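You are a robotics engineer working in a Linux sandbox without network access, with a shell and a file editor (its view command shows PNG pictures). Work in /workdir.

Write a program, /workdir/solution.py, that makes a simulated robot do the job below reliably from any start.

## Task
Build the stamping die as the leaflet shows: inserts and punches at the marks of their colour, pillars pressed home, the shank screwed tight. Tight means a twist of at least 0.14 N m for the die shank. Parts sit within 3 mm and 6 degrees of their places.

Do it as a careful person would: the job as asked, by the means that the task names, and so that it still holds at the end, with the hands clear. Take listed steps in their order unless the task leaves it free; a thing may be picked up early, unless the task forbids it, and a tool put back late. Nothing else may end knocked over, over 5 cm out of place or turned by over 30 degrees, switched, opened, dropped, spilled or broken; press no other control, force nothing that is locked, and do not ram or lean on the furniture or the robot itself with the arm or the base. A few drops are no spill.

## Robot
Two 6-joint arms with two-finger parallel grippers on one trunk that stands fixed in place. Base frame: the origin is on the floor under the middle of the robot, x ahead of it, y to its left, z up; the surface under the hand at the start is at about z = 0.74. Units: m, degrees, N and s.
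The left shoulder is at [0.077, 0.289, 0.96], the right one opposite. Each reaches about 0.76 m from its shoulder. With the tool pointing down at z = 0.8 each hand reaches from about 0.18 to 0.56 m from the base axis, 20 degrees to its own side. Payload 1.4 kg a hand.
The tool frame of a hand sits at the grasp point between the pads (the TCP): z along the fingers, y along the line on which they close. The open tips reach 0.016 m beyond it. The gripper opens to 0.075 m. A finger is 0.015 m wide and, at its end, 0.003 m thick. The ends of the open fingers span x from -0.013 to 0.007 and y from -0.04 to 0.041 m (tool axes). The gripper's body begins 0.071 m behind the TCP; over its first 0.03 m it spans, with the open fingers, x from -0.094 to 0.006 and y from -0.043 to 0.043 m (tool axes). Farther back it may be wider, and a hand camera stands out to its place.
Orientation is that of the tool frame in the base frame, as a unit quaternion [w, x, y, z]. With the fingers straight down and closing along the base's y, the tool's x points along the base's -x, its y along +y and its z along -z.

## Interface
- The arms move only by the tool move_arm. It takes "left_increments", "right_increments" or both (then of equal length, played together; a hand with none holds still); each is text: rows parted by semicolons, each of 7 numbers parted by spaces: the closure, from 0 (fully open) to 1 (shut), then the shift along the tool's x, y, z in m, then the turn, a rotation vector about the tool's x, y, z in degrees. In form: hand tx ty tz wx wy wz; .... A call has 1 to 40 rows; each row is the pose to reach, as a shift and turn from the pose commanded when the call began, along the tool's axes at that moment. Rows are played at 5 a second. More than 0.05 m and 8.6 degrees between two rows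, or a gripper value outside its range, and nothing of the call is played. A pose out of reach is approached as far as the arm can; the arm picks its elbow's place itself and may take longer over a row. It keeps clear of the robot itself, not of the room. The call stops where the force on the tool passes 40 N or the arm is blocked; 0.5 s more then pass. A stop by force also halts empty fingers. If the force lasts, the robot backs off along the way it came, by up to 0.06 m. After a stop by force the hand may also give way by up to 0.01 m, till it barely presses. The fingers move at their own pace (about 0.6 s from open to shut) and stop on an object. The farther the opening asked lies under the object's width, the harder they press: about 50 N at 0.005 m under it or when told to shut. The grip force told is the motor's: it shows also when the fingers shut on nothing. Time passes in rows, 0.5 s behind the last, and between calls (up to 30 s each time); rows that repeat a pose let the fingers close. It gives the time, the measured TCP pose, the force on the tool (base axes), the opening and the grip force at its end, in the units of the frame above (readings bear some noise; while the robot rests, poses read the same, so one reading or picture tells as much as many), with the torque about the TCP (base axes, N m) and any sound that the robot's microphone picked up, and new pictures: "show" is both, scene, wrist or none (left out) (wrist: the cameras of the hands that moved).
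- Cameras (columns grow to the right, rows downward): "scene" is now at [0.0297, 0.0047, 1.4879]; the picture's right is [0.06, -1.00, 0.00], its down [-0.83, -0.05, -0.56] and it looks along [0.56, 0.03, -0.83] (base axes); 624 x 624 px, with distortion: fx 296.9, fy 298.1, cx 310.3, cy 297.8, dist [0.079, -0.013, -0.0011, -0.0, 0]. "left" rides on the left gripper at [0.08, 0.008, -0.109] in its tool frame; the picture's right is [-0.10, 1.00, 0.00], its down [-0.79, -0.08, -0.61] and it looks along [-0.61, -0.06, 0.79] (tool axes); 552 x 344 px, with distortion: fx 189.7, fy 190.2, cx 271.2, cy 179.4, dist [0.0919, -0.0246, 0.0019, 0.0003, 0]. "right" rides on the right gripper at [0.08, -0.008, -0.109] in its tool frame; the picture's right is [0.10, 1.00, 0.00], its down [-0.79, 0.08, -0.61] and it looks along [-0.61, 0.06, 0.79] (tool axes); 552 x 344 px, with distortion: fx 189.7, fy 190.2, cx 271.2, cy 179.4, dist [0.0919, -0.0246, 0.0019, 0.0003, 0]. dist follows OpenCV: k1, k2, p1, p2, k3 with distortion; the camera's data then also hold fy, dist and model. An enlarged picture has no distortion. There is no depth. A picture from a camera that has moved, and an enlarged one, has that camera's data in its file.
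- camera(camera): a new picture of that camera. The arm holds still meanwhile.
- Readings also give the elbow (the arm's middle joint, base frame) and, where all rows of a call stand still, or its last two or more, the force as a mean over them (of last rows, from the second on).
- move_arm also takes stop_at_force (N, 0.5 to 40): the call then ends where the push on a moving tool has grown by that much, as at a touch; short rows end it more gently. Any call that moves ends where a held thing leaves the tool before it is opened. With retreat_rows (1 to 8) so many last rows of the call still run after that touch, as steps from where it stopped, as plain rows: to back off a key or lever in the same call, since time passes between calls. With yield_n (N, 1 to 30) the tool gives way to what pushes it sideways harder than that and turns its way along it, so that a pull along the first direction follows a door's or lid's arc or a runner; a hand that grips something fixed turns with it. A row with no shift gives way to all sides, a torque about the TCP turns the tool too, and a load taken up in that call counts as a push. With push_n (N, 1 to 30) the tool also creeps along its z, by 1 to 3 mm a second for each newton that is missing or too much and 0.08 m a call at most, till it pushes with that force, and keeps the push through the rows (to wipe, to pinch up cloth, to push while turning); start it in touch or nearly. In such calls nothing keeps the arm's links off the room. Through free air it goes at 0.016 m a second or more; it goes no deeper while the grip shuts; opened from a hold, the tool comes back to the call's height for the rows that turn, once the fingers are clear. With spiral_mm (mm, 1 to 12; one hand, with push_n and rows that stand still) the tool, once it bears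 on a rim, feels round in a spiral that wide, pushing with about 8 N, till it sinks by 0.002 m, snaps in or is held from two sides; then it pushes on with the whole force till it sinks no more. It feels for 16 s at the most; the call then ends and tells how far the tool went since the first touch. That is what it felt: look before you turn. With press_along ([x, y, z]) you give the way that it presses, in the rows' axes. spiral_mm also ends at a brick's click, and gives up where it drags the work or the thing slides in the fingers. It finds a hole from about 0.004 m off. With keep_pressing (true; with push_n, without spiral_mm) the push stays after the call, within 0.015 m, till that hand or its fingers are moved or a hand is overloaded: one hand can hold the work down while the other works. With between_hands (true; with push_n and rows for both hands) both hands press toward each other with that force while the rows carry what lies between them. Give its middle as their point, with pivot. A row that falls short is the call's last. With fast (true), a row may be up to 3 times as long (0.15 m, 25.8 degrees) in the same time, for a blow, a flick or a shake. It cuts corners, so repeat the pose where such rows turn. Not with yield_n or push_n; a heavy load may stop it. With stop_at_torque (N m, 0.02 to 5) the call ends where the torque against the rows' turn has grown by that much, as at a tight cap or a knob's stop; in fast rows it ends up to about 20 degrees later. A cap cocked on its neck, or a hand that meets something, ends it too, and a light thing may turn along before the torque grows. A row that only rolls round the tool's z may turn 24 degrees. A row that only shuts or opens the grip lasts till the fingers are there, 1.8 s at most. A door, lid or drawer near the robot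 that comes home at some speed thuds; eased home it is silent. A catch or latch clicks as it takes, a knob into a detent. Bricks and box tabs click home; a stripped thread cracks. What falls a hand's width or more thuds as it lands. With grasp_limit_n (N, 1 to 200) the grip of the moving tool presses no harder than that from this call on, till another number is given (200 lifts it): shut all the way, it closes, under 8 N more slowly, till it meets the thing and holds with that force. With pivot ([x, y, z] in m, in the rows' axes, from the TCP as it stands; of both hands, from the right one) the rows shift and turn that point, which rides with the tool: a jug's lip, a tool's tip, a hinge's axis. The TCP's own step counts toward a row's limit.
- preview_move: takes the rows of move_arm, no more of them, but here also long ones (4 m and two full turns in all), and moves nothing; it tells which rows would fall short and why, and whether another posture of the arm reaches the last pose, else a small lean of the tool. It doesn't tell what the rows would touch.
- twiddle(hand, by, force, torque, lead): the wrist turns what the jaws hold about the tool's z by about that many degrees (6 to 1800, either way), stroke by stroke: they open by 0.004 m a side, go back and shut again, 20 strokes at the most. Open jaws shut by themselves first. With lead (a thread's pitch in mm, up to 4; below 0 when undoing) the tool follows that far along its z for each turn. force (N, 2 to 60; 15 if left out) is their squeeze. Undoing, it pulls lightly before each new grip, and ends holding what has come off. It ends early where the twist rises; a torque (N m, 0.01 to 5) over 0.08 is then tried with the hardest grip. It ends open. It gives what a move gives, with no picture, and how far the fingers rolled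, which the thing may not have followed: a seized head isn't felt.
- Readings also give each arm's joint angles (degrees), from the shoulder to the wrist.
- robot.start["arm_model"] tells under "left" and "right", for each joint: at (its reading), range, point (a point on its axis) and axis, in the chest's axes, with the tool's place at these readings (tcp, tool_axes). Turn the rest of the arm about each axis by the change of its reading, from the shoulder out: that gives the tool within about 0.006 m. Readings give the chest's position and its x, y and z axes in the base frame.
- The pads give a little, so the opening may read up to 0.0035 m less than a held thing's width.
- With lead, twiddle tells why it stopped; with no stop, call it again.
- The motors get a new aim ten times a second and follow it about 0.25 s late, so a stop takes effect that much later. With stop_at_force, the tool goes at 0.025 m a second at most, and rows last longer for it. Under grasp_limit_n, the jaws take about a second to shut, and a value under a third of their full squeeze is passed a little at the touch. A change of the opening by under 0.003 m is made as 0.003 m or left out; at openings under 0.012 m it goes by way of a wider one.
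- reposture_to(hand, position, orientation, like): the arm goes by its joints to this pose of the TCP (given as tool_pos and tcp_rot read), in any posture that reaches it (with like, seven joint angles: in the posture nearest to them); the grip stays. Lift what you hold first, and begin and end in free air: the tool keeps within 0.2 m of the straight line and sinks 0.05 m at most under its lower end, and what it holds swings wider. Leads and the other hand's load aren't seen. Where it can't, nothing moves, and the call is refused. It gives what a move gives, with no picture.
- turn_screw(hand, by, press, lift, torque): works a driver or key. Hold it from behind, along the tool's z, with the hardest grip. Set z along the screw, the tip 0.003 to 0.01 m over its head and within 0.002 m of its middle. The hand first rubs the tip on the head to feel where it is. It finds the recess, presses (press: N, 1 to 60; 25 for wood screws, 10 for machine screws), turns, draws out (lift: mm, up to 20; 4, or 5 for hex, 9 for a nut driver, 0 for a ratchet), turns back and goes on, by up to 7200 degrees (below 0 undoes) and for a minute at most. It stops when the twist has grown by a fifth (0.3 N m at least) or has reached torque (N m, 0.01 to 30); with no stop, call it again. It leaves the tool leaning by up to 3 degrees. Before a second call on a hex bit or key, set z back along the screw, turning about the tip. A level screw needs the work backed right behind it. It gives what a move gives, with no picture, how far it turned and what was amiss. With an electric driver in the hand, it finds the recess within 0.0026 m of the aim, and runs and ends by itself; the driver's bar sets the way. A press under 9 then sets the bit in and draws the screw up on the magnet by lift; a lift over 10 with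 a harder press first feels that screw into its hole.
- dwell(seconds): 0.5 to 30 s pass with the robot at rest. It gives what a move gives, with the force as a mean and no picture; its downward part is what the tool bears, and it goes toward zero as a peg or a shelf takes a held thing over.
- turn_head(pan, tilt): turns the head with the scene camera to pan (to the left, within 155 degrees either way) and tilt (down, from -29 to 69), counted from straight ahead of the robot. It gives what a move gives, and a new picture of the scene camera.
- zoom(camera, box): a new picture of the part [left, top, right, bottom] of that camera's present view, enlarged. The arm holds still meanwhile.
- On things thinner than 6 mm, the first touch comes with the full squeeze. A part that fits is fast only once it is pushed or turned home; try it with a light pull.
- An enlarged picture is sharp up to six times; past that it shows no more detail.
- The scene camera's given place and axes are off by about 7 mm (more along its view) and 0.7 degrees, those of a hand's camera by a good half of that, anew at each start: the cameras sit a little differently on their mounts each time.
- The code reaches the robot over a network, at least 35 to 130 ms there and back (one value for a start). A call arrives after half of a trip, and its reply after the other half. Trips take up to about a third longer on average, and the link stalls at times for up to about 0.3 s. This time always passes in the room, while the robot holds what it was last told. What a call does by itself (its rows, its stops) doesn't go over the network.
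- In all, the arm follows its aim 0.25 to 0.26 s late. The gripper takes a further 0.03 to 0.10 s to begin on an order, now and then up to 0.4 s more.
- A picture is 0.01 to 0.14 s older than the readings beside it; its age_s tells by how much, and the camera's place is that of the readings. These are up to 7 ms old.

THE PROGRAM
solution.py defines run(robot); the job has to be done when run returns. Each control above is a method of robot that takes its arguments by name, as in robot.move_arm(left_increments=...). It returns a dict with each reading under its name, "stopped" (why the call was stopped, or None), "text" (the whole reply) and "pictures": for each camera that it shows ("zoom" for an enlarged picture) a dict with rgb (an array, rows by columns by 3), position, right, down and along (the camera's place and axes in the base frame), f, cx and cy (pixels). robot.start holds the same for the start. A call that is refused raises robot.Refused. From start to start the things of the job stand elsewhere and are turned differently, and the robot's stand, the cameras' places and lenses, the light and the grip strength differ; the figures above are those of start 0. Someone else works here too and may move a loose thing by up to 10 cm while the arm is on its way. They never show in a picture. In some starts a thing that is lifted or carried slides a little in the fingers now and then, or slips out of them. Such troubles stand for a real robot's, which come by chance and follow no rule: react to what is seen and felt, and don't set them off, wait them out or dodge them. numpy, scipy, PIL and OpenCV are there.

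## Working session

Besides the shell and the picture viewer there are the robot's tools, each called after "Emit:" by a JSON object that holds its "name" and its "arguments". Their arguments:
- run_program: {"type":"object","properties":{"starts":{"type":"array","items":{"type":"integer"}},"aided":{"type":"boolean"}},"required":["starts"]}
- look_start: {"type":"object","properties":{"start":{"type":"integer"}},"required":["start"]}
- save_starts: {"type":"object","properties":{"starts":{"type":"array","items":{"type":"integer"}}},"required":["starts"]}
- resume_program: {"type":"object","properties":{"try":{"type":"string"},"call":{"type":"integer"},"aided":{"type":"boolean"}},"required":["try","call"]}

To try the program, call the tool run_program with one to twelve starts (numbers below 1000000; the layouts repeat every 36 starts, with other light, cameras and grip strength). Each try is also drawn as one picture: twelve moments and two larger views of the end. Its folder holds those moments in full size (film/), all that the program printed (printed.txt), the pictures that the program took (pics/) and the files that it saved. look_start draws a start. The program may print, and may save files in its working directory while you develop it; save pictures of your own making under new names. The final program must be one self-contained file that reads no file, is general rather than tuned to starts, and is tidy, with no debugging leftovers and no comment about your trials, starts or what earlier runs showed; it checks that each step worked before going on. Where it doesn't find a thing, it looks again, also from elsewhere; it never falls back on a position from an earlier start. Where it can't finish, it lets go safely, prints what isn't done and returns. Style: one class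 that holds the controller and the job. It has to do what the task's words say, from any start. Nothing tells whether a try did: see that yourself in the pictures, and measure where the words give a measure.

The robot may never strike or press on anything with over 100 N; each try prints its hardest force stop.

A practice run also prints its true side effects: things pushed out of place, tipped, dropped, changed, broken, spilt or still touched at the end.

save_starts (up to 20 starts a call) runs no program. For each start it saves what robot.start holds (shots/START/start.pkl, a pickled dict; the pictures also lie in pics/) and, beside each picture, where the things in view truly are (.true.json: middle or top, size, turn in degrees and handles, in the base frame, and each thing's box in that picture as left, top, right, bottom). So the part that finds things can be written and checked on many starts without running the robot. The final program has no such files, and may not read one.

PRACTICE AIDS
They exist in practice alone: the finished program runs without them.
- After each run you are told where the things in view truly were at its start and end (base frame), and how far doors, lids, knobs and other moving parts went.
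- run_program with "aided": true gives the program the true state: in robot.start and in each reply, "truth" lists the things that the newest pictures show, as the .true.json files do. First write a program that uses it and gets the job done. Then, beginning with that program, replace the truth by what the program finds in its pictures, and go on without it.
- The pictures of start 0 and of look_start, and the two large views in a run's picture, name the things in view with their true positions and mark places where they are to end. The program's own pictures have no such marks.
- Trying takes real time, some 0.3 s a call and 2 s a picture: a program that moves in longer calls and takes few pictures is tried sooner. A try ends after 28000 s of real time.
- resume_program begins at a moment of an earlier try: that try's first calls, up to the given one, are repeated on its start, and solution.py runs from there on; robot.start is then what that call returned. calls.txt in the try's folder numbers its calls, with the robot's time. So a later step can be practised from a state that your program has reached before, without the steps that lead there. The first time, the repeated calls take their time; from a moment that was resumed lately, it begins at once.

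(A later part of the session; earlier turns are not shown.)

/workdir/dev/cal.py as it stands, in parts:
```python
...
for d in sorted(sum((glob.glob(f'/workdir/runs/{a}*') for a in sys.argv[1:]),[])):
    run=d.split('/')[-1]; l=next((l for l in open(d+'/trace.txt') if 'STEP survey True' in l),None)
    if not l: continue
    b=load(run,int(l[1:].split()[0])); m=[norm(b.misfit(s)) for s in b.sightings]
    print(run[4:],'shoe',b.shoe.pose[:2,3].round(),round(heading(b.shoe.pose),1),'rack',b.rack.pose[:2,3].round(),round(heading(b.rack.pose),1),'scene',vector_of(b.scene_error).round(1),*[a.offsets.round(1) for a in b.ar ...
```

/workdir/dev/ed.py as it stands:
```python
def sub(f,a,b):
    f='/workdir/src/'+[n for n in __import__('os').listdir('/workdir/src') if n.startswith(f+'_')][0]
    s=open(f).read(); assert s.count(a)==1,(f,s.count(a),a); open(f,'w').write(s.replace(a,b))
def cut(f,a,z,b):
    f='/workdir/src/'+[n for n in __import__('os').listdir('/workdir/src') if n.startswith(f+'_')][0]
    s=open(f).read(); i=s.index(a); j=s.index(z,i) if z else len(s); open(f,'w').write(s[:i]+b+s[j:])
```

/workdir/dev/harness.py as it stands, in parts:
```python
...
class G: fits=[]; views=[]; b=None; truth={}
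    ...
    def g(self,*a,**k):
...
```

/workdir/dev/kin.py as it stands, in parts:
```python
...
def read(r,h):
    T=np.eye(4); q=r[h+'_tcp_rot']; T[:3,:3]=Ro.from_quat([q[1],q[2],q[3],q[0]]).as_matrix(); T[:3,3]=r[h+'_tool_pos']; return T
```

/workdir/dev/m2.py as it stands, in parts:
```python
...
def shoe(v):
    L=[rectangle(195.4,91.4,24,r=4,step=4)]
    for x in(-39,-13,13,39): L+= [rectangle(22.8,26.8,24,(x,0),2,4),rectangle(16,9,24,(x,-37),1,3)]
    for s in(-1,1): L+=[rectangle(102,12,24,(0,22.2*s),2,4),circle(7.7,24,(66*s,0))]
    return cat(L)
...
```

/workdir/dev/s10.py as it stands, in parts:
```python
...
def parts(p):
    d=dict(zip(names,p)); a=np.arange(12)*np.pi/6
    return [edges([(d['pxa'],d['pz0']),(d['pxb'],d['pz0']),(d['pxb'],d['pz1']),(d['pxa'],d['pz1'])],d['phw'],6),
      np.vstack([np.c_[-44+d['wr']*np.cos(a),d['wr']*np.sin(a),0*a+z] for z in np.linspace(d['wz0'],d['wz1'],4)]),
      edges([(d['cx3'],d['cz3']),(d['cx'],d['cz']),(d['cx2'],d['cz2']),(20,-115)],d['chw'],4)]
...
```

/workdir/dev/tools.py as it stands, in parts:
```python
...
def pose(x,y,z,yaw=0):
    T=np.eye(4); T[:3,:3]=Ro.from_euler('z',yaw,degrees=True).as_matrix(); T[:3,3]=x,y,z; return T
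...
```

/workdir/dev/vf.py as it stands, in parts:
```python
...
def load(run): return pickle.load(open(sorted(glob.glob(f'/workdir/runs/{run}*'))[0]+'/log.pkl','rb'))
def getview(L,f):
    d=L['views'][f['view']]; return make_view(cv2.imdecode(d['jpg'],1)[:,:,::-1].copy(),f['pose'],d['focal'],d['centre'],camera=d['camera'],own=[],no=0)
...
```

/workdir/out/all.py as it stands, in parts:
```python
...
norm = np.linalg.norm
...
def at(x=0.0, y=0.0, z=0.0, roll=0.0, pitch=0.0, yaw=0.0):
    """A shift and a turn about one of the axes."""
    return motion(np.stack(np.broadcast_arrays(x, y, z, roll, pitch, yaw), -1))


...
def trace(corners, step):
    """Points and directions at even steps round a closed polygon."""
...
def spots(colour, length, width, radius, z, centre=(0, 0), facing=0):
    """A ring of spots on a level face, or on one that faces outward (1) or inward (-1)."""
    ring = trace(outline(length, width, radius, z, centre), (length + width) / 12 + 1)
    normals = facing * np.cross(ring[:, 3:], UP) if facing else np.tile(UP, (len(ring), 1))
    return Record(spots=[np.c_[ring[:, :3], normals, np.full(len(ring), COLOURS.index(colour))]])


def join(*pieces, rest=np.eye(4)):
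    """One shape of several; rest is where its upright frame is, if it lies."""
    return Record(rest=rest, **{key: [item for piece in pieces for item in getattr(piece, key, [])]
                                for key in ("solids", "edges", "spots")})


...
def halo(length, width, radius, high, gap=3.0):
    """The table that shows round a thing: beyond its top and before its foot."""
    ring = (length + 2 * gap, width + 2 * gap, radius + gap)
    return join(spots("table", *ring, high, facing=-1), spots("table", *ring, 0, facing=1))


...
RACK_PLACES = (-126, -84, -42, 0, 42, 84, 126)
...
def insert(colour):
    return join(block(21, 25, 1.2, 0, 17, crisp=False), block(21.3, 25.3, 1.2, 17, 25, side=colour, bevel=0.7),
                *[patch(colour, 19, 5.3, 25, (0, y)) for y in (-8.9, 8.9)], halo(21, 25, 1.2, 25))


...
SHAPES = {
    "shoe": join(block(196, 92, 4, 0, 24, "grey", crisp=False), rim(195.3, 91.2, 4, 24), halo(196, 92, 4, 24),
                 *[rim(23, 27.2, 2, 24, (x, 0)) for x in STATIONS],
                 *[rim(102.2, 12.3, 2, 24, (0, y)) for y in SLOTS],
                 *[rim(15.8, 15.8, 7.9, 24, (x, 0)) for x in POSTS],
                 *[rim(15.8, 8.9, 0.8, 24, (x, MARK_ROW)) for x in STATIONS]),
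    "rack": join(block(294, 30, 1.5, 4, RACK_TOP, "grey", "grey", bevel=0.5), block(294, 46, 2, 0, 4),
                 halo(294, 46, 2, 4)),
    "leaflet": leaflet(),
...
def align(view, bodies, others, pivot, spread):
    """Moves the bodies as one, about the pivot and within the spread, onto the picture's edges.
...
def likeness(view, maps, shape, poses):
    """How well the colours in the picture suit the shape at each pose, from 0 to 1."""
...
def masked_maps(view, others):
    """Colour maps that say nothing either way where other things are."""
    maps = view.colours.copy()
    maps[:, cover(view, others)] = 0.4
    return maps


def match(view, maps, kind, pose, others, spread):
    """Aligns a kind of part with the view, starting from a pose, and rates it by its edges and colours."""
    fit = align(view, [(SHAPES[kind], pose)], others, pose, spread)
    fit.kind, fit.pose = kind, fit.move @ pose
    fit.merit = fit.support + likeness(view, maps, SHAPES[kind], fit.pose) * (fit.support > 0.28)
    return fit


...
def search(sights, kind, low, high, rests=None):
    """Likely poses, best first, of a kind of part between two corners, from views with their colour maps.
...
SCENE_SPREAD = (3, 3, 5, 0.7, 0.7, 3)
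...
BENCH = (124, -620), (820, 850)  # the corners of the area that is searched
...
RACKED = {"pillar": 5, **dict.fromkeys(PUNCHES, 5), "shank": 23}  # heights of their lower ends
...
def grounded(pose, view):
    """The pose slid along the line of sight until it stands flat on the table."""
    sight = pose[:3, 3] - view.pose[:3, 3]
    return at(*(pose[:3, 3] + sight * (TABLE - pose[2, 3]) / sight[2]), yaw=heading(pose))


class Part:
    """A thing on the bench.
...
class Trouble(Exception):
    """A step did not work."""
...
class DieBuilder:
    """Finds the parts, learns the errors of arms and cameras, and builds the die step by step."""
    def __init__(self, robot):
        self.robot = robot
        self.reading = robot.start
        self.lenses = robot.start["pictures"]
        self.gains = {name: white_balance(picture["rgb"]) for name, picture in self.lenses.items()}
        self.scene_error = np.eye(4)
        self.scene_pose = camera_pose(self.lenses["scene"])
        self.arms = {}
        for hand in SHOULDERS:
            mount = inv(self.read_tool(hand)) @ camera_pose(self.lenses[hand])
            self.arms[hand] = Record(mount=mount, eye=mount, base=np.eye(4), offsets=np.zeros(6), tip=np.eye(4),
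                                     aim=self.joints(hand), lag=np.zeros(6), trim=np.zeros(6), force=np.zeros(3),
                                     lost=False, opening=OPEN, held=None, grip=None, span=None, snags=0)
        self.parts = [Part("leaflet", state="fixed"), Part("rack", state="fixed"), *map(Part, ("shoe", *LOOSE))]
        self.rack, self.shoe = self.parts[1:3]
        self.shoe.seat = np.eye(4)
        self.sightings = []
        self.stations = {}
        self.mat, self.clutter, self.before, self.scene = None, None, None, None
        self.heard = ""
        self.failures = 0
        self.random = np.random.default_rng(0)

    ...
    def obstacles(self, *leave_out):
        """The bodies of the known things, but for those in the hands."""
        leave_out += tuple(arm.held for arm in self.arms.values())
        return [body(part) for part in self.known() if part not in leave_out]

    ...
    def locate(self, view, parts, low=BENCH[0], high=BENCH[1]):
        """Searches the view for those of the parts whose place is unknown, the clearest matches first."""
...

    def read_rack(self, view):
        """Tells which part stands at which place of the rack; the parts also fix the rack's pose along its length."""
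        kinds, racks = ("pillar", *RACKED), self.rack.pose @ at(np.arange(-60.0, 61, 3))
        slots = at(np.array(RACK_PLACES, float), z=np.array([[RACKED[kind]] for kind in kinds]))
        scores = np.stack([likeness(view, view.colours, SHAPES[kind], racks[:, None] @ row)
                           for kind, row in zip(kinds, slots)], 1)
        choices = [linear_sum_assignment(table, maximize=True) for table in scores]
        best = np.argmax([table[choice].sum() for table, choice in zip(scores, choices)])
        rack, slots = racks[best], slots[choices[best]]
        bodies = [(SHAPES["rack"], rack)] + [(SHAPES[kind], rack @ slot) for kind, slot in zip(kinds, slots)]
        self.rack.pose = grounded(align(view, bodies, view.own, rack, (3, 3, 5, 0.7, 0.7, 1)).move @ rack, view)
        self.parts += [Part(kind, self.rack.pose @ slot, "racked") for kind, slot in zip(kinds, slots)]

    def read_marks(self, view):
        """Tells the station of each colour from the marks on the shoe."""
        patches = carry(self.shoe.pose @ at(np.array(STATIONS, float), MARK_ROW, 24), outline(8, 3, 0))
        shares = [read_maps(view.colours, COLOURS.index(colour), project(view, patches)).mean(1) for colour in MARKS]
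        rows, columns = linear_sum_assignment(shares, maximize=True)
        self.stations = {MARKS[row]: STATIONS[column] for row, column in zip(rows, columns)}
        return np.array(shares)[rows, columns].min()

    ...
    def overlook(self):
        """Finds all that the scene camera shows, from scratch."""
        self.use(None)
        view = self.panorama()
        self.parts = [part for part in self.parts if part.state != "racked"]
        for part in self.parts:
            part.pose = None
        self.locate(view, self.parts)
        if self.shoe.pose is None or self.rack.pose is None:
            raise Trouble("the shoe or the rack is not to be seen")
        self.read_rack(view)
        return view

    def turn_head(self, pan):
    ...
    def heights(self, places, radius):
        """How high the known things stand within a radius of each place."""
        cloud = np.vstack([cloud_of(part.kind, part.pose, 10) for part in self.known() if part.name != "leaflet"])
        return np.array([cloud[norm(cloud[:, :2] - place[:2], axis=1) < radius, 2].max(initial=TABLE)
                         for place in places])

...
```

View /workdir/runs/059_start163/film.png

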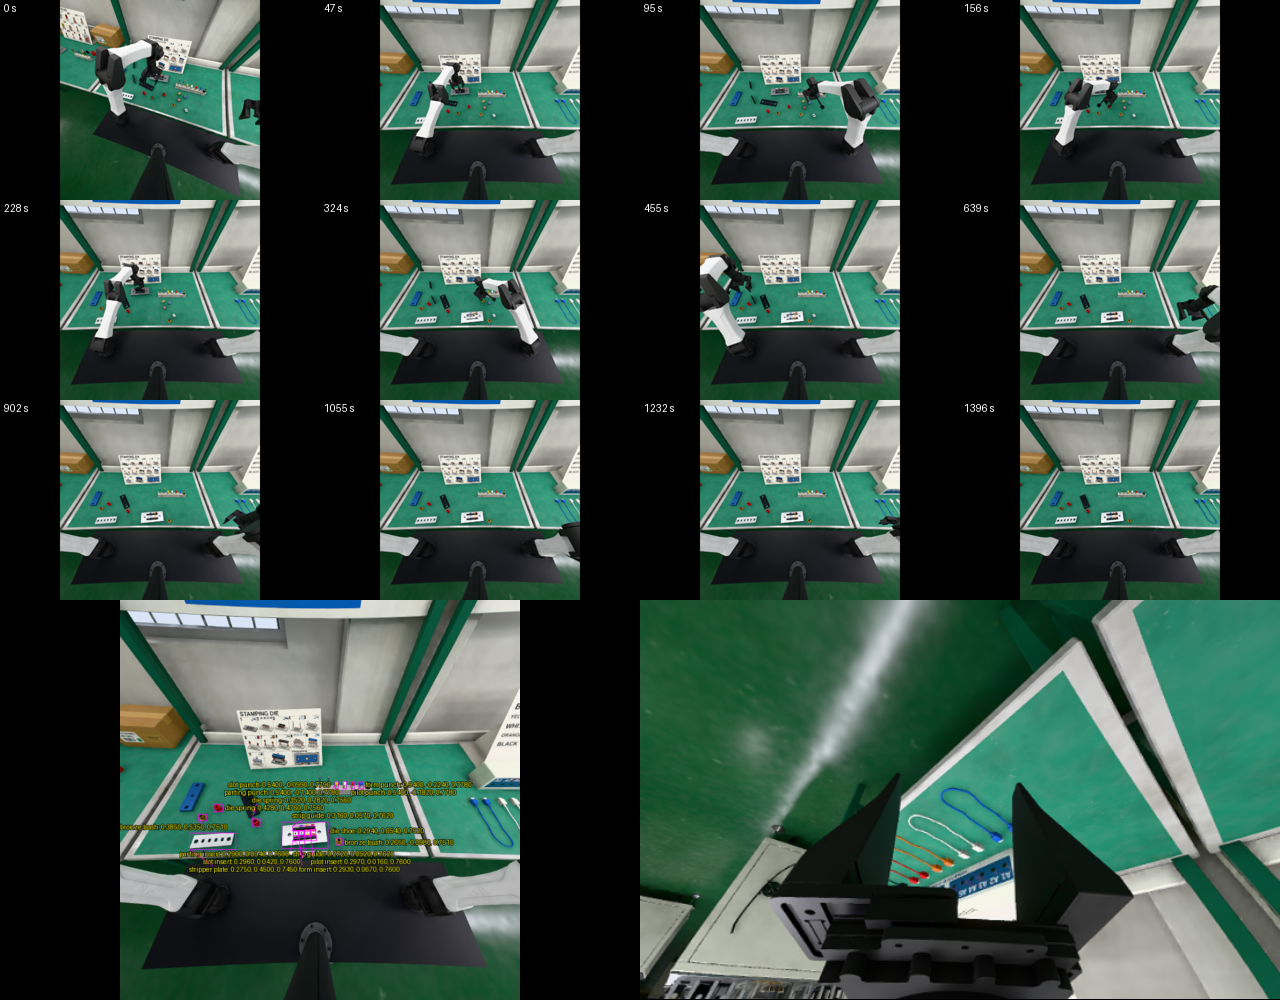

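```bash
cd /workdir; cat src/c_vision.py
```

```text
# ---------------------------------------------------------------- vision
# A view has a picture, the camera's pose and its pinhole figures. A body is (shape, pose).

def project(view, points):
    local = (points - view.pose[:3, 3]) @ view.pose[:3, :3]
    return view.centre + view.focal * local[..., :2] / np.maximum(local[..., 2:], 1.0)


def inside(view, pixels, border=0):
    return ((pixels >= border) & (pixels <= np.array(view.rgb.shape[1::-1]) - 1 - border)).all(-1)


def read_maps(maps, layers, pixels):
    columns, rows = np.moveaxis((pixels + 0.5).astype(np.int32), -1, 0)
    return maps[layers, rows.clip(0, maps.shape[1] - 1), columns.clip(0, maps.shape[2] - 1)]


def white_balance(rgb):
    """The gains that take a camera's colour cast out of the pale things in its picture."""
    _, saturation, value = cv2.split(cv2.cvtColor(np.float32(rgb), cv2.COLOR_RGB2HSV))
    pale = np.median([PALE, *rgb[(saturation < 0.33) & (value > np.median(value)) & (value < 245)]], 0)
    return np.clip(PALE / pale * pale[1] / PALE[1], 0.85, 1.18)


def colour_maps(image):
    """How much each pixel looks like each of COLOURS, from 0 to 1."""
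    hue, saturation, value = cv2.split(cv2.cvtColor(image, cv2.COLOR_RGB2HSV))

    def above(values, low, high):
        return np.clip((values - low) / (high - low), 0, 1)

    def tint(middle, width):
        return above(np.abs((hue - middle + 180) % 360 - 180), width + 8, width) * above(saturation, 0.28, 0.42)

    green = image[..., 1][(tint(160, 22) > 0.5) & (value > 50)]
    level = np.median(green) if green.size > 0.05 * hue.size else 110.0
    lit = above(value / level, 0.42, 0.58)
    table = tint(160, 24) * above(value / level, 0.3, 0.45)
    return np.stack([table, tint(357, 14) * above(value, 25, 45), tint(50, 8) * above(value / level, 0.7, 1.0),
                     tint(214, 16) * lit, above(saturation, 0.36, 0.22) * lit, 1 - lit,
                     tint(45, 25) * above(value, 15, 30), 1 - table])


def edge_maps(image):
    """Edge strength for eight directions of the edge's normal."""
    dx, dy = (cv2.Sobel(image, cv2.CV_32F, *order, scale=1 / 8) for order in ((1, 0), (0, 1)))
    xx, xy, yy = (np.einsum("ijk,ijk->ij", a, b) for a, b in ((dx, dx), (dx, dy), (dy, dy)))
    turns = [(float(np.cos(angle)), float(np.sin(angle))) for angle in np.arange(8) * np.pi / 8]
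    maps = [np.tanh(np.sqrt(np.abs(c * c * xx + 2 * c * s * xy + s * s * yy)) / 11) for c, s in turns]
    return [np.maximum(maps[k] - 0.7 * maps[k - 4], 0) for k in range(8)]


def hidden(points, eye, bodies, margin):
    """Which points lie behind one of the bodies, grown by the margin."""
    blocked = np.zeros(len(points), bool)
    for shape, pose in bodies:
        local = carry(inv(pose), np.vstack([points, eye]))
        for piece in shape.solids:
            heights = local @ piece.planes[:, :3].T + piece.planes[:, 3] - margin
            start, rise = heights[:-1], heights[-1] - heights[:-1]
            crossing = -start / np.where(np.abs(rise) < 1e-9, 1e-9, rise)
            entry = np.where(rise <= -1e-9, crossing, 0).max(1, initial=0)
            blocked |= entry < np.where(rise > -1e-9, crossing, 1).min(1, initial=1)
    return blocked


def in_sight(camera, points):
    """Whether a camera at this pose has the points clear of the robot's trunk."""
    return hidden(points, camera[:3, 3], [CROSSBAR], 0).mean() < 0.15


def cover(view, bodies, grow=2):
    """The pixels that the bodies take up."""
    mask = np.zeros(view.rgb.shape[:2], np.uint8)
    for shape, pose in bodies:
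        for piece in shape.solids:
            corners = carry(pose, piece.corners)
            depths = (corners - view.pose[:3, 3]) @ view.pose[:3, 2] - 20
            ahead, behind = corners[depths > 0], corners[depths <= 0]
            shares = depths[depths > 0][:, None] / (depths[depths > 0][:, None] - depths[depths <= 0])
            cuts = ahead[:, None] + shares[..., None] * (behind - ahead[:, None])
            if len(ahead):
                pixels = project(view, np.vstack([ahead, cuts.reshape(-1, 3)]))
                cv2.fillConvexPoly(mask, cv2.convexHull(pixels.round().astype(np.int32)), 1)
    return cv2.dilate(mask, np.ones((2 * grow + 1,) * 2, np.uint8)) > 0


def visible_edges(view, bodies, others):
    """Points and directions of the bodies' rims and silhouettes that the view shows."""
    found = []
    for shape, pose in bodies:
        edges = list(shape.edges)
        for piece in shape.solids:
            if piece.crisp:
                pixels = project(view, carry(pose, piece.corners)).astype(np.float32)
                hull = piece.corners[cv2.convexHull(pixels, returnPoints=False)[:, 0]]
                edges.append(trace(hull, 1.0 + np.ptp(hull, axis=0).max() / 60))
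        found += [np.c_[carry(pose, edge[:, :3]), edge[:, 3:] @ pose[:3, :3].T] for edge in edges]
    edges = np.vstack(found)
    edges = edges[inside(view, project(view, edges[:, :3]), 4)]
    eye = view.pose[:3, 3]
    return edges[~hidden(edges[:, :3], eye, bodies, -0.45) & ~hidden(edges[:, :3], eye, others, 0.8)]


def linearise(view, edges, pivot):
    """The edges' pixels and normals, and how the pixels follow a small motion about the pivot."""
    pixels = project(view, edges[:, :3])
    normals = unit(project(view, edges[:, :3] + 0.1 * edges[:, 3:]) - pixels)[:, ::-1] * [-1, 1]
    moved = project(view, carry(pivot @ motion(0.01 * np.eye(6)) @ inv(pivot), edges[:, :3]))
    return pixels, normals, (moved - pixels) / 0.01


def nearest_edges(image, pixels, normals, width):
    """The offset along each normal to the most likely edge, and that edge's strength."""
    offsets = np.linspace(-2.5, 2.5, 41) * width
    along = normals[:, None, ::-1] * [-1, 1]

    def profile(shift):
        grid = pixels[:, None] + (offsets + shift)[:, None] * normals[:, None]
        return sum(cv2.remap(image, (grid + k * along).astype(np.float32), None, cv2.INTER_LINEAR,
                             borderMode=cv2.BORDER_REPLICATE) for k in (-1, 0, 1)) / 3

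    slope = norm(profile(1) - profile(-1), axis=2) / 2
    before, middle, after = slope[:, :-2], slope[:, 1:-1], slope[:, 2:]
    peaks = np.tanh(middle / 10) * ((middle >= before) & (middle > after))
    best = np.arange(len(pixels)), (peaks * np.exp(-0.5 * (offsets[1:-1] / width) ** 2)).argmax(1)
    bend = np.maximum(2 * middle - before - after, 1e-6)[best]
    between = np.clip(0.5 * (after - before)[best] / bend, -0.5, 0.5)
    return offsets[1:-1][best[1]] + between * (offsets[1] - offsets[0]), peaks[best]


def align(view, bodies, others, pivot, spread):
    """Moves the bodies as one, about the pivot and within the spread, onto the picture's edges.

    Gives that move, the share of their edges that the picture bears out, and the information gained.
    """
    spread = np.asarray(spread, float)
    best = Record(move=np.eye(4), support=0.0, merit=-np.inf, information=np.zeros((6, 6)))
    edges = visible_edges(view, bodies, others)
    if len(edges) < 12:
        return best
    scale = view.focal / np.median(norm(edges[:, :3] - view.pose[:3, 3], axis=1))
    pixels, normals, slopes = linearise(view, edges[::len(edges) // 250 + 1], pivot)
    layers = np.round(np.arctan2(normals[:, 1], normals[:, 0]) * 8 / np.pi).astype(int) % 8
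    random = np.random.default_rng(0)
    stray = np.sqrt(np.mean(np.sum((spread[:, None] * (slopes * normals).sum(2)) ** 2, 0)))
    guesses = random.normal(size=(3000, 6))
    corner = np.maximum(pixels.min(0) - 5 * stray - 8, 0).astype(int)
    end = (pixels.max(0) + 5 * stray + 8).astype(int)
    window = np.s_[corner[1]:end[1], corner[0]:end[0]]
    for step in (0.4, 0.25, 0.15, 0.08):
        blur = max(0.4 * step * stray, 0.3 * scale, 1.0)
        maps = np.stack([cv2.GaussianBlur(layer[window], (0, 0), blur) for layer in view.edges])
        scores = read_maps(maps, layers, pixels - corner + np.tensordot(guesses * spread, slopes, 1)).mean(1)
        leaders = guesses[np.argsort(-scores * np.exp(-0.006 * (guesses**2).sum(1)))[:30]]
        guesses = np.vstack([leaders, np.repeat(leaders, 40, 0) + step * random.normal(size=(1200, 6))])
    noise = np.hypot(0.4, 0.15 * scale)
    for state in (guesses[0] * spread, np.zeros(6)):
        for count, width in enumerate(np.array([4, 3, 2.2, 1.6, 1.6, 1.6]) * noise):
            move = pivot @ motion(state) @ inv(pivot)
            if count in (0, 3):
                edges = visible_edges(view, [(shape, move @ pose) for shape, pose in bodies], others)
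                rest = np.c_[carry(inv(move), edges[:, :3]), edges[:, 3:] @ move[:3, :3]]
            if len(rest) < 12:
                break
            edges = np.c_[carry(move, rest[:, :3]), rest[:, 3:] @ move[:3, :3].T]
            pixels, normals, slopes = linearise(view, edges, move @ pivot)
            slopes = (slopes * normals).sum(2).T
            offsets, strength = nearest_edges(view.smooth, pixels, normals, width)
            change = np.zeros(6)
            for _ in range(3):
                weights = strength / (1 + ((offsets - slopes @ change) / (0.6 * width)) ** 2) ** 2
                weights *= min(1.0, 8 / np.sqrt(len(edges)) / 2.5) / noise**2
                information = slopes.T * weights @ slopes
                change = np.linalg.solve(information + np.diag(spread**-2),
                                         slopes.T @ (weights * offsets) - state / spread**2)
            state = vector_of(motion(state) @ motion(change))
        else:
            support = np.mean(strength * np.exp(-0.5 * ((offsets - slopes @ change) / (1.5 * noise)) ** 2))
            merit = support - 0.004 * np.sum((state / spread) ** 2)
            if merit > best.merit:
                best = Record(move=pivot @ motion(state) @ inv(pivot), support=support, merit=merit,
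                              information=information)
    return best


def likeness(view, maps, shape, poses):
    """How well the colours in the picture suit the shape at each pose, from 0 to 1."""
    marks = np.vstack(shape.spots)
    points = carry(poses, marks[:, :3])
    normals = marks[:, 3:6] @ np.swapaxes(poses[..., :3, :3], -1, -2)
    facing = (normals * (view.pose[:3, 3] - points)).sum(-1) > 0
    pixels, colours = project(view, points), marks[:, 6].astype(int)
    values = np.where(inside(view, pixels), read_maps(maps, colours, pixels), 0.4)
    groups = (colours[:, None] == np.unique(colours)).astype(float)
    shares = ((values * facing) @ groups + 0.25) / (facing @ groups + 0.5)
    return np.exp(np.log(shares).mean(-1))


def masked_maps(view, others):
    """Colour maps that say nothing either way where other things are."""
    maps = view.colours.copy()
    maps[:, cover(view, others)] = 0.4
    return maps


def match(view, maps, kind, pose, others, spread):
    """Aligns a kind of part with the view, starting from a pose, and rates it by its edges and colours."""
    fit = align(view, [(SHAPES[kind], pose)], others, pose, spread)
    fit.kind, fit.pose = kind, fit.move @ pose
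    fit.merit = fit.support + likeness(view, maps, SHAPES[kind], fit.pose) * (fit.support > 0.28)
    return fit


def main_colour(kind):
    """The colour of most of a kind's spots that show from above."""
    marks = np.vstack(SHAPES[kind].spots)
    return np.bincount(marks[(marks[:, 6] > 0) & (marks[:, 5] > -0.5), 6].astype(int)).argmax()


def wire_score(view, shape, poses):
    """How strong the picture's edges are along all edges of the shape, for each pose."""
    edges = np.vstack(shape.edges)
    edges = edges[::len(edges) // 70 + 1]
    pixels = project(view, carry(poses, edges[:, :3]))
    along = project(view, carry(poses, edges[:, :3] + edges[:, 3:])) - pixels
    layers = np.round(np.arctan2(along[..., 0], -along[..., 1]) * 8 / np.pi).astype(int) % 8
    return read_maps(view.soft, layers, pixels).mean(-1)


def search(sights, kind, low, high, rests=None):
    """Likely poses, best first, of a kind of part between two corners, from views with their colour maps.

    It stands on the table, or else it may lean, at the heights that rests gives for each place.
    """
    shape = SHAPES[kind]
    marks = np.vstack(shape.spots)
    own = marks[marks[:, 6] > 0]
    length, width = np.ptp(own[:, :2], axis=0)
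    step = np.clip(min(length, width) / 4, 4.0, 14.0)
    places = np.stack(np.meshgrid(*[np.arange(a, b, step) for a, b in zip(low, high)], [TABLE]), -1).reshape(-1, 3)
    places = rests(places) if rests else places
    coarse, middle = [], own[:, 2].mean() * UP
    for view, maps in sights:
        scale = view.focal / norm(view.pose[:3, 3] - [*(np.add(low, high) / 2), TABLE])
        window = int(np.clip(width, 16, 90) * scale) + 1
        near = cv2.blur(np.float32(maps[main_colour(kind)] > 0.35 + 0.15 * (not rests)), (window, window))
        pixels = project(view, places + middle)
        places = places[np.where(inside(view, pixels), read_maps(near[None], 0, pixels) > 0.12, len(sights) > 1)]
        brush = np.ones((int((step + length / 16) * scale) | 1,) * 2, np.uint8)
        coarse.append((view, np.stack([0.7 * cv2.dilate(layer, brush) + 0.3 * layer for layer in maps])))
    if not len(places):
        return []

    def rate(poses, sights, wired):
        return np.concatenate([np.mean([
            likeness(view, maps, shape, poses[k:k + 500]) + (wired and wire_score(view, shape, poses[k:k + 500]))
            for view, maps in sights], 0) for k in range(0, len(poses), 500)]) - 0.02 * np.log1p(slant(poses) / 5)

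    states = np.vstack([np.c_[places, np.full(len(places), yaw)] for yaw in HEADINGS.get(kind, range(0, 180, 15))])
    poses = at(*states.T[:3], yaw=states[:, 3])
    scores, seeds = rate(poses, coarse, bool(rests)), []
    apart, least = max(2.5 * step, length / 4), 0.7 * scores.max()
    while len(seeds) < 30 and scores.max() > least:
        seeds.append(poses[scores.argmax()])
        scores[(np.abs(states - states[scores.argmax()]) < [apart, apart, apart, 38]).all(1)] = 0
    seeds, random = np.array(seeds), np.random.default_rng(0)
    spread = np.array([max(step, length / 6), max(step, width / 6), *np.multiply((6, 20, 20), bool(rests)), 15])
    pivot = at(*middle)
    for share in np.repeat((0.8, 0.6, 0.8, 0.4, 0.6, 0.3, 0.15, 0.06), 3 if rests else 1):
        steps = share * spread * random.normal(size=(60, 6)) * (random.random((60, 6)) < 0.6)
        trials = seeds[:, None] @ pivot @ motion(np.vstack([np.zeros(6), steps])) @ inv(pivot)
        scores = rate(trials.reshape(-1, 4, 4), sights, bool(rests)).reshape(len(seeds), -1)
        seeds = trials[np.arange(len(seeds)), scores.argmax(1)]
    found = []
    for index in np.argsort(-scores.max(1)):
        differences = (np.abs(vector_of(inv(pose) @ seeds[index])) for _, pose in found)
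        if not rests or all((difference > [4, 4, 4, 16, 16, 16]).any() for difference in differences):
            found.append((scores[index].max(), seeds[index]))
    return found
```

```bash
cd /workdir; cat dev/vf.py; python3 dev/vf.py 059_start163 l 0 140 | grep -i -n "rack" | head -20; head -30 runs/059_start163/trace.txt | cut -c1-220
```

```text
"""vf.py RUN [fit numbers]: list or draw logged fits"""
from harness import *
def load(run): return pickle.load(open(sorted(glob.glob(f'/workdir/runs/{run}*'))[0]+'/log.pkl','rb'))
def getview(L,f):
    d=L['views'][f['view']]; return make_view(cv2.imdecode(d['jpg'],1)[:,:,::-1].copy(),f['pose'],d['focal'],d['centre'],camera=d['camera'],own=[],no=0)
def name(sh):
    for k,s in SHAPES.items():
        if len(s.solids)==len(sh.solids) and len(s.edges)==len(sh.edges) and all(a.corners.shape==b.corners.shape and np.allclose(a.corners,b.corners) for a,b in zip(s.solids,sh.solids)) and len(s.spots)==len(sh.spots) and all(np.array_equal(a,b) for a,b in zip(s.spots,sh.spots)): return k
    return '?'
if __name__=='__main__':
    L=load(sys.argv[1]); a=sys.argv[2:]
    if a and a[0]=='l':
        for i,f in list(enumerate(L['fits']))[int(a[1]):int(a[2])]:
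            v=L['views'][f['view']]; print(i,'call',v['call'],v['camera'],f['by'],name(f['bodies'][0][0]),len(f['bodies']),round(f['support'],2),vector_of(inv(f['pivot'])@f['move']@f['pivot']))
    else:
        ims=[]; k=2 if len(a)<=4 else 1
        for t in a:
            f=L['fits'][int(t.rstrip('r'))]; v=getview(L,f); B=[(s,f['move']@p) for s,p in f['bodies']]
            im=cv2.resize(v.rgb,None,fx=k,fy=k,interpolation=cv2.INTER_CUBIC) if t.endswith('r') else draw(v,B,f['others'],k=k)
            if v.camera=='scene': im=crop(im,v,B,k,60)
            ims.append(label(im,f"{t} {f['support']:.2f}"))
        sheet(ims,2 if k==2 else 3,scale=.75 if k==2 else 1)
5:4 call 7 scene match rack 1 0.48 [-0.51  4.14  4.72 -0.06 -0.32 -0.47]
6:5 call 7 scene match rack 1 0.47 [-0.02  4.32  5.76 -0.11 -0.31 -0.  ]
7:6 call 7 scene match rack 1 0.47 [ 0.09  5.03  5.61 -0.09 -0.2   0.1 ]
8:7 call 7 scene match rack 1 0.48 [-0.05  4.12  4.96 -0.08 -0.25  0.24]
58:57 call 7 scene match rack 1 0.48 [-0.51  4.14  4.72 -0.06 -0.32 -0.47]
59:58 call 7 scene match rack 1 0.47 [-0.02  4.32  5.76 -0.11 -0.31 -0.  ]
60:59 call 7 scene match rack 1 0.47 [ 0.09  5.03  5.61 -0.09 -0.2   0.1 ]
61:60 call 7 scene match rack 1 0.48 [-0.05  4.12  4.96 -0.08 -0.25  0.24]
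62:61 call 7 scene read_rack rack 8 0.18 [ 0.47 -0.24  0.42 -0.05  0.02  0.08]
136:135 call 42 scene match rack 1 0.43 [-0.72  2.48  2.37 -0.08 -0.07 -1.47]
137:136 call 42 scene match rack 1 0.43 [-0.28  5.32  4.51  0.02 -0.08  0.07]
138:137 call 42 scene match rack 1 0.42 [-0.23  4.96  4.29 -0.01 -0.08 -0.04]
139:138 call 42 scene match rack 1 0.43 [-0.55  3.66  3.58 -0.01 -0.1  -0.19]
[3 t10 f0] travel   [-0.2 -1.9  2. ] 
[4 t15 f0] travel   [ 0.9  0.3 -1.7] 
[7 t15 f62] overlook [] ['pillar', 'pillar', 'red punch', 'yellow punch', 'blue punch', 'grey punch', 'shank']
[9 t35 f73] travel   [ 0.9  1.  -0.8] 
[12 t40 f79] travel   [ 0.2 -0.7 -0.9] 
[15 t49 f82] travel   [-1.6  1.6 -4.4] 
[18 t58 f87] travel   [1.4 0.8 0.2] 
[20 t63 f91] travel   [0.6 1.6 3.4] 
[22 t68 f94] travel   [ 0.9 -0.9 -0.7] 
[24 t79 f103] travel   [-2.5  0.5 -1.6] 
[27 t84 f109] travel   [1.8 1.7 6.9] 
[29 t88 f114] travel   [-0.2 -0.4 -2.5] 
[31 t95 f119] travel   [ 0.7  0.1 -0.1] 
[33 t99 f123] travel   [-0.1 -1.6  2.1] 
[36 t111 f126] travel   [1.3 0.6 2.9] 
[39 t111 f131] weed_sightings 15 5.2 [np.float64(0.77), np.float64(0.75), np.float64(0.86), np.float64(0.67), np.float64(0.69)]
[42 t111 f193] overlook [] ['pillar', 'pillar', 'red punch', 'yellow punch', 'blue punch', 'grey punch', 'shank']
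[42 t111 f193] read_marks 1.0 {'red': -39, 'yellow': -13, 'blue': 13, 'grey': 39}
[42 t111 f193] seek [] 0
[42 t111 f193] == STEP survey True fail 0
[42 t111 f193] shoe_way [583. 201.] [290.  50.] 7.62 ['holder', 'spring', 'bush', 'bush']
[44 t134 f193] travel   [-0.8 -0.7 -0.8] 
[45 t134 f196] find_closely holder [447.4 296.7 739.5] [np.float64(0.7), np.float64(0.7), np.float64(0.7)]
[47 t137 f196] glide   [-0.9 -0.5 -1.5]  29.0
[48 t138 f196] glide   [ 1.1 -1.5  0.5]  16.6
[49 t139 f196] glide   [0.7 0.1 0.5]  16.6
[50 t140 f196] grasp holder w 55.8
[51 t142 f196] glide   [ 3.1  0.3 -0.7]  27.9
[51 t142 f196] landing holder [464. 340. 740.] [  8.  48.  88.  39.  -0. -22.]
[52 t146 f196] travel   [-0.   2.5 -1. ] 
```

```bash
cd /workdir; cat > /tmp/t13.py <<'E'
import sys; sys.path.insert(0,'/workdir/dev')
from vf import *
import lib
base=SHAPES['rack']
def heads(z): return join(*[spots('any',8,6,0,z,(x,0)) for x in RACK_PLACES])
NEW=join(base,heads(68))
for d in sorted(sum((glob.glob(f'/workdir/runs/{a}*') for a in sys.argv[1:]),[])):
    L=pickle.load(open(d+'/log.pkl','rb')); F=[f for f in L['fits'] if f['by']=='read_rack']
    if not F: continue
    f=F[0]; v=getview(L,f); v.own=f['others']; out=[]
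    for sh in (base,NEW):
        SHAPES['rack']=sh; maps=masked_maps(v,v.own); found=search([(v,maps)],'rack',*BENCH); groups=[]
        for s,p in found:
            if all(abs(p[0,3]-q[0,3])>40 or abs(p[1,3]-q[1,3])>150 for _,q in groups): groups.append((s,p))
        out.append(' '.join(f"{s:.2f}@{p[0,3]:.0f},{p[1,3]:.0f}" for s,p in groups[:2]))
    print(d.split('/')[-1],[round(g['support'],2) for g in F],' | '.join(out),flush=True)
E
(timeout 560 python3 /tmp/t13.py 059 057 056 > /tmp/a.txt & timeout 560 python3 /tmp/t13.py 055 050 049 > /tmp/b.txt; wait); cat /tmp/a.txt /tmp/b.txt
```

```text
056_start18 [np.float64(0.73), np.float64(0.75)] 0.76@483,-141 0.71@622,192 | 0.83@485,-142 0.79@631,159
056_start19 [np.float64(0.76)] 0.76@532,-132 0.76@218,-437 | 0.82@529,-133 0.78@713,264
056_start20 [np.float64(0.75), np.float64(0.77)] 0.73@473,-138 0.72@668,248 | 0.80@472,-123 0.78@662,234
056_start21 [np.float64(0.73), np.float64(0.73)] 0.73@478,-242 0.72@586,259 | 0.79@473,-224 0.78@580,92
056_start22 [np.float64(0.73), np.float64(0.73)] 0.75@488,-241 0.72@655,139 | 0.80@486,-240 0.79@655,125
056_start23 [np.float64(0.73), np.float64(0.74)] 0.72@669,182 0.72@534,-177 | 0.79@669,169 0.79@527,-183
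056_start24 [np.float64(0.74), np.float64(0.74)] 0.76@488,-99 0.71@689,324 | 0.82@488,-98 0.78@668,166
056_start25 [np.float64(0.76), np.float64(0.74)] 0.73@482,-193 0.72@300,88 | 0.80@481,-192 0.77@642,179
057_start19 [np.float64(0.78), np.float64(0.79), np.float64(0.78), np.float64(0.77)] 0.76@219,-443 0.76@522,-131 | 0.81@529,-132 0.78@712,259
057_start55 [np.float64(0.73), np.float64(0.75)] 0.76@528,-146 0.71@715,278 | 0.82@530,-149 0.79@712,242
057_start57 [np.float64(0.76), np.float64(0.74)] 0.75@467,-244 0.72@576,246 | 0.80@465,-242 0.79@585,275
057_start58 [np.float64(0.71), np.float64(0.72)] 0.75@482,-250 0.72@660,125 | 0.79@480,-249 0.78@655,110
057_start59 [np.float64(0.75), np.float64(0.76)] 0.72@533,-160 0.72@675,188 | 0.78@672,176 0.78@666,22
057_start60 [np.float64(0.72), np.float64(0.76)] 0.76@478,-92 0.71@666,329 | 0.82@480,-90 0.77@667,313
057_start91 [np.float64(0.74), np.float64(0.74)] 0.76@518,-140 0.72@219,119 | 0.82@522,-141 0.78@701,247
057_start96 [np.float64(0.75), np.float64(0.76)] 0.73@490,-106 0.71@705,339 | 0.80@491,-94 0.78@699,327
059_start127 [np.float64(0.74), np.float64(0.75)] 0.73@544,-143 0.72@730,258 | 0.81@539,-145 0.78@722,248
059_start163 [np.float64(0.18), np.float64(0.21)] 0.79@234,-446 0.74@553,-126 | 0.80@541,-113 0.77@726,264
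059_start54 [np.float64(0.78), np.float64(0.76)] 0.76@486,-147 0.72@627,166 | 0.81@486,-149 0.79@626,153
059_start56 [np.float64(0.74), np.float64(0.78)] 0.73@492,-145 0.72@682,233 | 0.80@489,-147 0.78@663,73
059_start61 [np.float64(0.77), np.float64(0.76)] 0.73@308,79 0.73@494,-198 | 0.80@492,-199 0.78@671,323
059_start95 [np.float64(0.72), np.float64(0.76)] 0.73@552,-185 0.72@688,194 | 0.78@552,-185 0.78@690,192
049_start72 [np.float64(0.71), np.float64(0.73)] 0.76@527,-243 0.75@214,471 | 0.80@524,-241 0.79@692,221
049_start73 [np.float64(0.75), np.float64(0.76)] 0.72@659,270 0.72@494,-82 | 0.80@492,-85 0.80@659,266
049_start74 [np.float64(0.73), np.float64(0.72)] 0.76@435,-340 0.71@617,15 | 0.80@429,-306 0.79@613,-13
049_start75 [np.float64(0.75), np.float64(0.76)] 0.71@665,185 0.70@444,-33 | 0.78@666,149 0.78@657,-3
049_start76 [np.float64(0.75), np.float64(0.74)] 0.72@670,149 0.71@489,-192 | 0.80@664,139 0.77@488,-193
049_start77 [np.float64(0.74), np.float64(0.72)] 0.75@310,48 0.75@473,-293 | 0.80@645,79 0.80@474,-333
050_start78 [np.float64(0.74), np.float64(0.74)] 0.73@299,238 0.73@498,-132 | 0.80@493,-121 0.78@697,313
050_start79 [np.float64(0.73), np.float64(0.76)] 0.74@484,-99 0.71@619,315 | 0.77@481,-100 0.77@620,298
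050_start80 [np.float64(0.73), np.float64(0.73)] 0.74@475,-105 0.72@649,310 | 0.80@474,-105 0.78@640,296
050_start81 [np.float64(0.76), np.float64(0.75)] 0.74@491,-196 0.72@658,262 | 0.80@492,-196 0.79@654,250
050_start82 [np.float64(0.74), np.float64(0.74)] 0.76@478,-85 0.72@642,370 | 0.83@478,-85 0.78@643,359
050_start83 [np.float64(0.7), np.float64(0.73)] 0.77@472,-181 0.71@617,295 | 0.79@471,-181 0.77@612,243
055_start110 [np.float64(0.75), np.float64(0.75)] 0.77@432,-345 0.72@622,-6 | 0.80@426,-309 0.80@614,-20
055_start118 [np.float64(0.75), np.float64(0.75)] 0.76@485,-93 0.72@644,362 | 0.82@483,-94 0.78@641,350
055_start119 [np.float64(0.73), np.float64(0.73)] 0.72@492,-204 0.72@632,256 | 0.79@485,-189 0.79@629,88
055_start121 [np.float64(0.73), np.float64(0.73)] 0.75@480,-144 0.72@611,301 | 0.81@481,-144 0.78@616,141
055_start122 [np.float64(0.76), np.float64(0.75)] 0.73@474,-195 0.72@624,247 | 0.80@474,-195 0.80@625,247Traceback (most recent call last):
  File "/tmp/t13.py", line 8, in <module>
    L=pickle.load(open(d+'/log.pkl','rb')); F=[f for f in L['fits'] if f['by']=='read_rack']
                  ~~~~^^^^^^^^^^^^^^^^^^^
FileNotFoundError: [Errno 2] No such file or directory: '/workdir/runs/055_start147/log.pkl'
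```

```bash
cd /workdir; cat > dev/e25.py <<'E'
from ed import *
sub('b','''                 halo(294, 46, 2, 4)),''','''                 halo(294, 46, 2, 4), *[spots("any", 8, 6, 0, 68, (x, 0)) for x in RACK_PLACES]),''')
cut('e','    def read_rack(self, view):','    def read_marks','''    def read_rack(self, view, guess):
        """The match of a full rack near a guess, with each part at the place that its colours suit best."""
        kinds, racks = ("pillar", *RACKED), guess @ at(np.arange(-150.0, 151, 3))
        slots = at(np.array(RACK_PLACES, float), z=np.array([[RACKED[kind]] for kind in kinds]))
        scores = np.stack([likeness(view, view.colours, SHAPES[kind], racks[:, None] @ row)
                           for kind, row in zip(kinds, slots)], 1)
        choices = [linear_sum_assignment(table, maximize=True) for table in scores]
        best = np.argmax([table[choice].sum() for table, choice in zip(scores, choices)])
        rack, slots = racks[best], slots[choices[best]]
        bodies = [(SHAPES["rack"], rack)] + [(SHAPES[kind], rack @ slot) for kind, slot in zip(kinds, slots)]
        fit = align(view, bodies, view.own, rack, (3, 3, 5, 0.7, 0.7, 1))
        fit.pose = grounded(fit.move @ rack, view)
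        fit.parts = [Part(kind, fit.pose @ slot, "racked") for kind, slot in zip(kinds, slots)]
        return fit

    def find_rack(self, view):
        """Takes for the rack the likeliest grey bar in which its parts are seen to stand."""
        maps = masked_maps(view, self.obstacles() + view.own)
        for _, guess in search([(view, maps)], "rack", *BENCH):
            fit = self.read_rack(view, grounded(match(view, maps, "rack", guess, view.own, SCENE_SPREAD).pose, view))
            if fit.support > 0.55:
                self.rack.pose = fit.pose
                self.parts += fit.parts
                return
        raise Trouble("the rack is not to be seen")

''')
sub('e','''        self.locate(view, self.parts)
        if self.shoe.pose is None or self.rack.pose is None:
            raise Trouble("the shoe or the rack is not to be seen")
        self.read_rack(view)
        return view
''','''        self.locate(view, [self.leaflet])
        self.find_rack(view)
        self.locate(view, self.parts)
        if self.shoe.pose is None:
            raise Trouble("the shoe is not to be seen")
        return view
''')
sub('d','self.rack, self.shoe = self.parts[1:3]','self.leaflet, self.rack, self.shoe = self.parts[:3]')
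sub('e','if part.name != "leaflet"])','if part is not self.leaflet])')
E
cd dev; python3 e25.py; cd ..; python3 dev/lib.py; grep -n "def inflate" -A14 dev/lib.py
cat > /tmp/t14.py <<'E'
import sys; sys.path.insert(0,'/workdir/dev')
from vf import *
import lib
from types import SimpleNamespace as NS
for d in sorted(sum((glob.glob(f'/workdir/runs/{a}*') for a in sys.argv[1:]),[])):
    if not os.path.exists(d+'/log.pkl'): continue
    L=pickle.load(open(d+'/log.pkl','rb')); F=[f for f in L['fits'] if f['by']=='read_rack']
    if not F: continue
    l=next(l for l in open(d+'/trace.txt') if 'STEP survey True' in l); st=pickle.load(open(f'{d}/state_{int(l[1:].split()[0])}.pkl','rb'))
    o=[]
    for f in (F[0],F[-1]):
        b=DieBuilder.__new__(DieBuilder); vars(b).update(pickle.loads(pickle.dumps(st))); b.leaflet=b.parts[0]; b.robot=NS(n=0); G.b=b; b.failures=0; b.clutter=b.scene=b.mat=None
        old=[(p.name,p.pose) for p in b.parts]
        v=getview(L,f); v.own=f['others']; v.source=None; G.fits.clear()
        b.use=lambda h:None; b.panorama=lambda:v
        try: DieBuilder.overlook.__closure__[0].cell_contents(b) if 0 else None
        except: pass
        b.parts=[p for p in b.parts if p.state!='racked']
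        for p in b.parts: p.pose=None
        b.locate(v,[b.leaflet]); b.find_rack(v)
        o.append(f"{[round(float(g['support']),2) for g in G.fits if g['by']=='read_rack']} {b.rack.pose[:2,3].round()}")
        if f is F[-1]:
            b.locate(v,b.parts)
            o.append(str([(p.name,None if p.pose is None else p.pose[:2,3].round().tolist()) for p in b.parts if p.pose is None or not any(n==p.name and q is not None and norm((q-p.pose)[:3,3])<4 for n,q in old)]))
    print(d.split('/')[-1],*o,flush=True)
E
(timeout 570 python3 /tmp/t14.py 059 057 056 > /tmp/a.txt 2>&1 & timeout 570 python3 /tmp/t14.py 055 050 049 > /tmp/b.txt 2>&1; wait); cat /tmp/a.txt /tmp/b.txt | cut -c1-250
```

```text
35:def inflate(b):
36-    if getattr(b,'scene',None) is not None and not hasattr(b.scene,'smooth'):
37-        b.scene=make_view(**vars(b.scene)); b.scene.news=b.scene.news.astype(np.float32); b.before.smooth=b.before.smooth.astype(np.float32)
056_start18 [0.72] [ 495. -141.] [0.74] [ 484. -138.] []
Traceback (most recent call last):
  File "/tmp/t14.py", line 9, in <module>
    l=next(l for l in open(d+'/trace.txt') if 'STEP survey True' in l); st=pickle.load(open(f'{d}/state_{int(l[1:].split()[0])}.pkl','rb'))
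StopIteration
Traceback (most recent call last):
  File "/tmp/t14.py", line 20, in <module>
    b.locate(v,[b.leaflet]); b.find_rack(v)
    ~~~~~~~~^^^^^^^^^^^^^^^
  File "/workdir/out/all.py", line 1180, in locate
    fit = self.identify(view, part, low, high, SCENE_SPREAD)
  File "/workdir/out/all.py", line 1132, in identify
    if part.traces:  # it may have rolled to the mat's rim
       ^^^^^^^^^^^
AttributeError: 'Part' object has no attribute 'traces'
```

```bash
cd /workdir; sed -i 's/^def inflate(b):/def inflate(b):\n    b.leaflet=b.parts[0]/' dev/lib.py; python3 - <<'E'
s=open('/tmp/t14.py').read()
s=s.replace("    l=next(l for l in open(d+'/trace.txt') if 'STEP survey True' in l); st=","    l=next((l for l in open(d+'/trace.txt') if 'STEP survey True' in l),None)\n    if not l: continue\n    st=")
s=s.replace("        for p in b.parts: p.pose=None","        for p in b.parts: p.pose=None; p.traces=[]")
open('/tmp/t14.py','w').write(s)
E
(timeout 570 python3 /tmp/t14.py 059 057 056 > /tmp/a.txt 2>&1 & timeout 570 python3 /tmp/t14.py 055 050 049 > /tmp/b.txt 2>&1; wait); cat /tmp/a.txt /tmp/b.txt | cut -c1-250
```

```text
056_start18 [0.72] [ 495. -141.] [0.74] [ 484. -138.] []
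056_start20 [0.74] [ 484. -142.] [0.76] [ 488. -144.] []
056_start21 [0.73] [ 487. -247.] [0.72] [ 498. -241.] []
056_start22 [0.73] [ 495. -241.] [0.73] [ 491. -239.] []
056_start23 [0.72] [ 542. -202.] [0.73] [ 524. -188.] []
056_start24 [0.74] [496. -98.] [0.75] [480. -84.] []
056_start25 [0.74] [ 490. -193.] [0.73] [ 490. -198.] []
057_start19 [0.77] [ 537. -132.] [0.76] [ 545. -123.] []
057_start55 [0.72] [ 538. -148.] [0.74] [ 551. -118.] []
057_start57 [0.75] [ 473. -243.] [0.74] [ 495. -241.] []
057_start58 [0.71] [ 489. -250.] [0.7] [ 489. -241.] []
057_start59 [0.75] [ 538. -194.] [0.75] [ 522. -190.] []
057_start60 [0.72] [488. -90.] [0.75] [484. -79.] []
057_start91 [0.74] [ 530. -140.] [0.73] [ 552. -116.] []
057_start96 [0.74] [500. -98.] [0.76] [486. -85.] []
059_start127 [0.73] [ 548. -147.] [0.75] [ 541. -141.] []
059_start163 [0.76] [ 556. -130.] [0.75] [ 543. -142.] [('rack', [543.0, -142.0]), ('pillar', [544.0, -58.0]), ('pillar', [544.0, -16.0]), ('red punch', [543.0, -184.0]), ('yellow punch', [543.0, -100.0]), ('blue punch', [542.0, -226.0]), ('grey punc
059_start54 [0.77] [ 494. -148.] [0.76] [ 491. -140.] []
059_start56 [0.74] [ 498. -149.] [0.77] [ 490. -141.] []
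059_start61 [0.77] [ 500. -200.] [0.75] [ 490. -192.] []
059_start95 [0.71] [ 560. -186.] [0.74] [ 541. -192.] []
049_start72 [0.71] [ 533. -243.] [0.73] [ 541. -240.] []
049_start73 [0.75] [502. -89.] [0.76] [494. -86.] []
049_start74 [0.73] [ 442. -338.] [0.72] [ 435. -341.] [('yellow insert', None)]
049_start75 [0.75] [ 493. -278.] [0.3, 0.76] [ 490. -293.] []
049_start76 [0.74] [ 493. -196.] [0.73] [ 490. -190.] []
049_start77 [0.74] [ 481. -294.] [0.73] [ 488. -286.] []
050_start78 [0.74] [ 507. -140.] [0.73] [ 495. -137.] []
050_start79 [0.73] [ 483. -100.] [0.75] [499. -90.] []
050_start80 [0.74] [ 482. -108.] [0.73] [498. -87.] []
050_start81 [0.75] [ 500. -196.] [0.74] [ 492. -190.] []
050_start82 [0.74] [485. -86.] [0.74] [ 478. -100.] []
050_start83 [0.7] [ 479. -178.] [0.73] [ 483. -189.] []
055_start110 [0.75] [ 438. -343.] [0.75] [ 432. -343.] [('spring', None), ('yellow insert', None)]
055_start118 [0.75] [491. -95.] [0.75] [ 480. -100.] []
055_start119 [0.72] [ 498. -210.] [0.73] [ 488. -190.] []
055_start121 [0.72] [ 489. -143.] [0.72] [ 487. -138.] []
055_start122 [0.75] [ 483. -196.] [0.74] [ 483. -195.] []
055_start181 [0.76] [483. -90.] [0.77] [492. -87.] []
055_start87 [0.73] [ 545. -232.] [0.74] [ 532. -243.] []
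```

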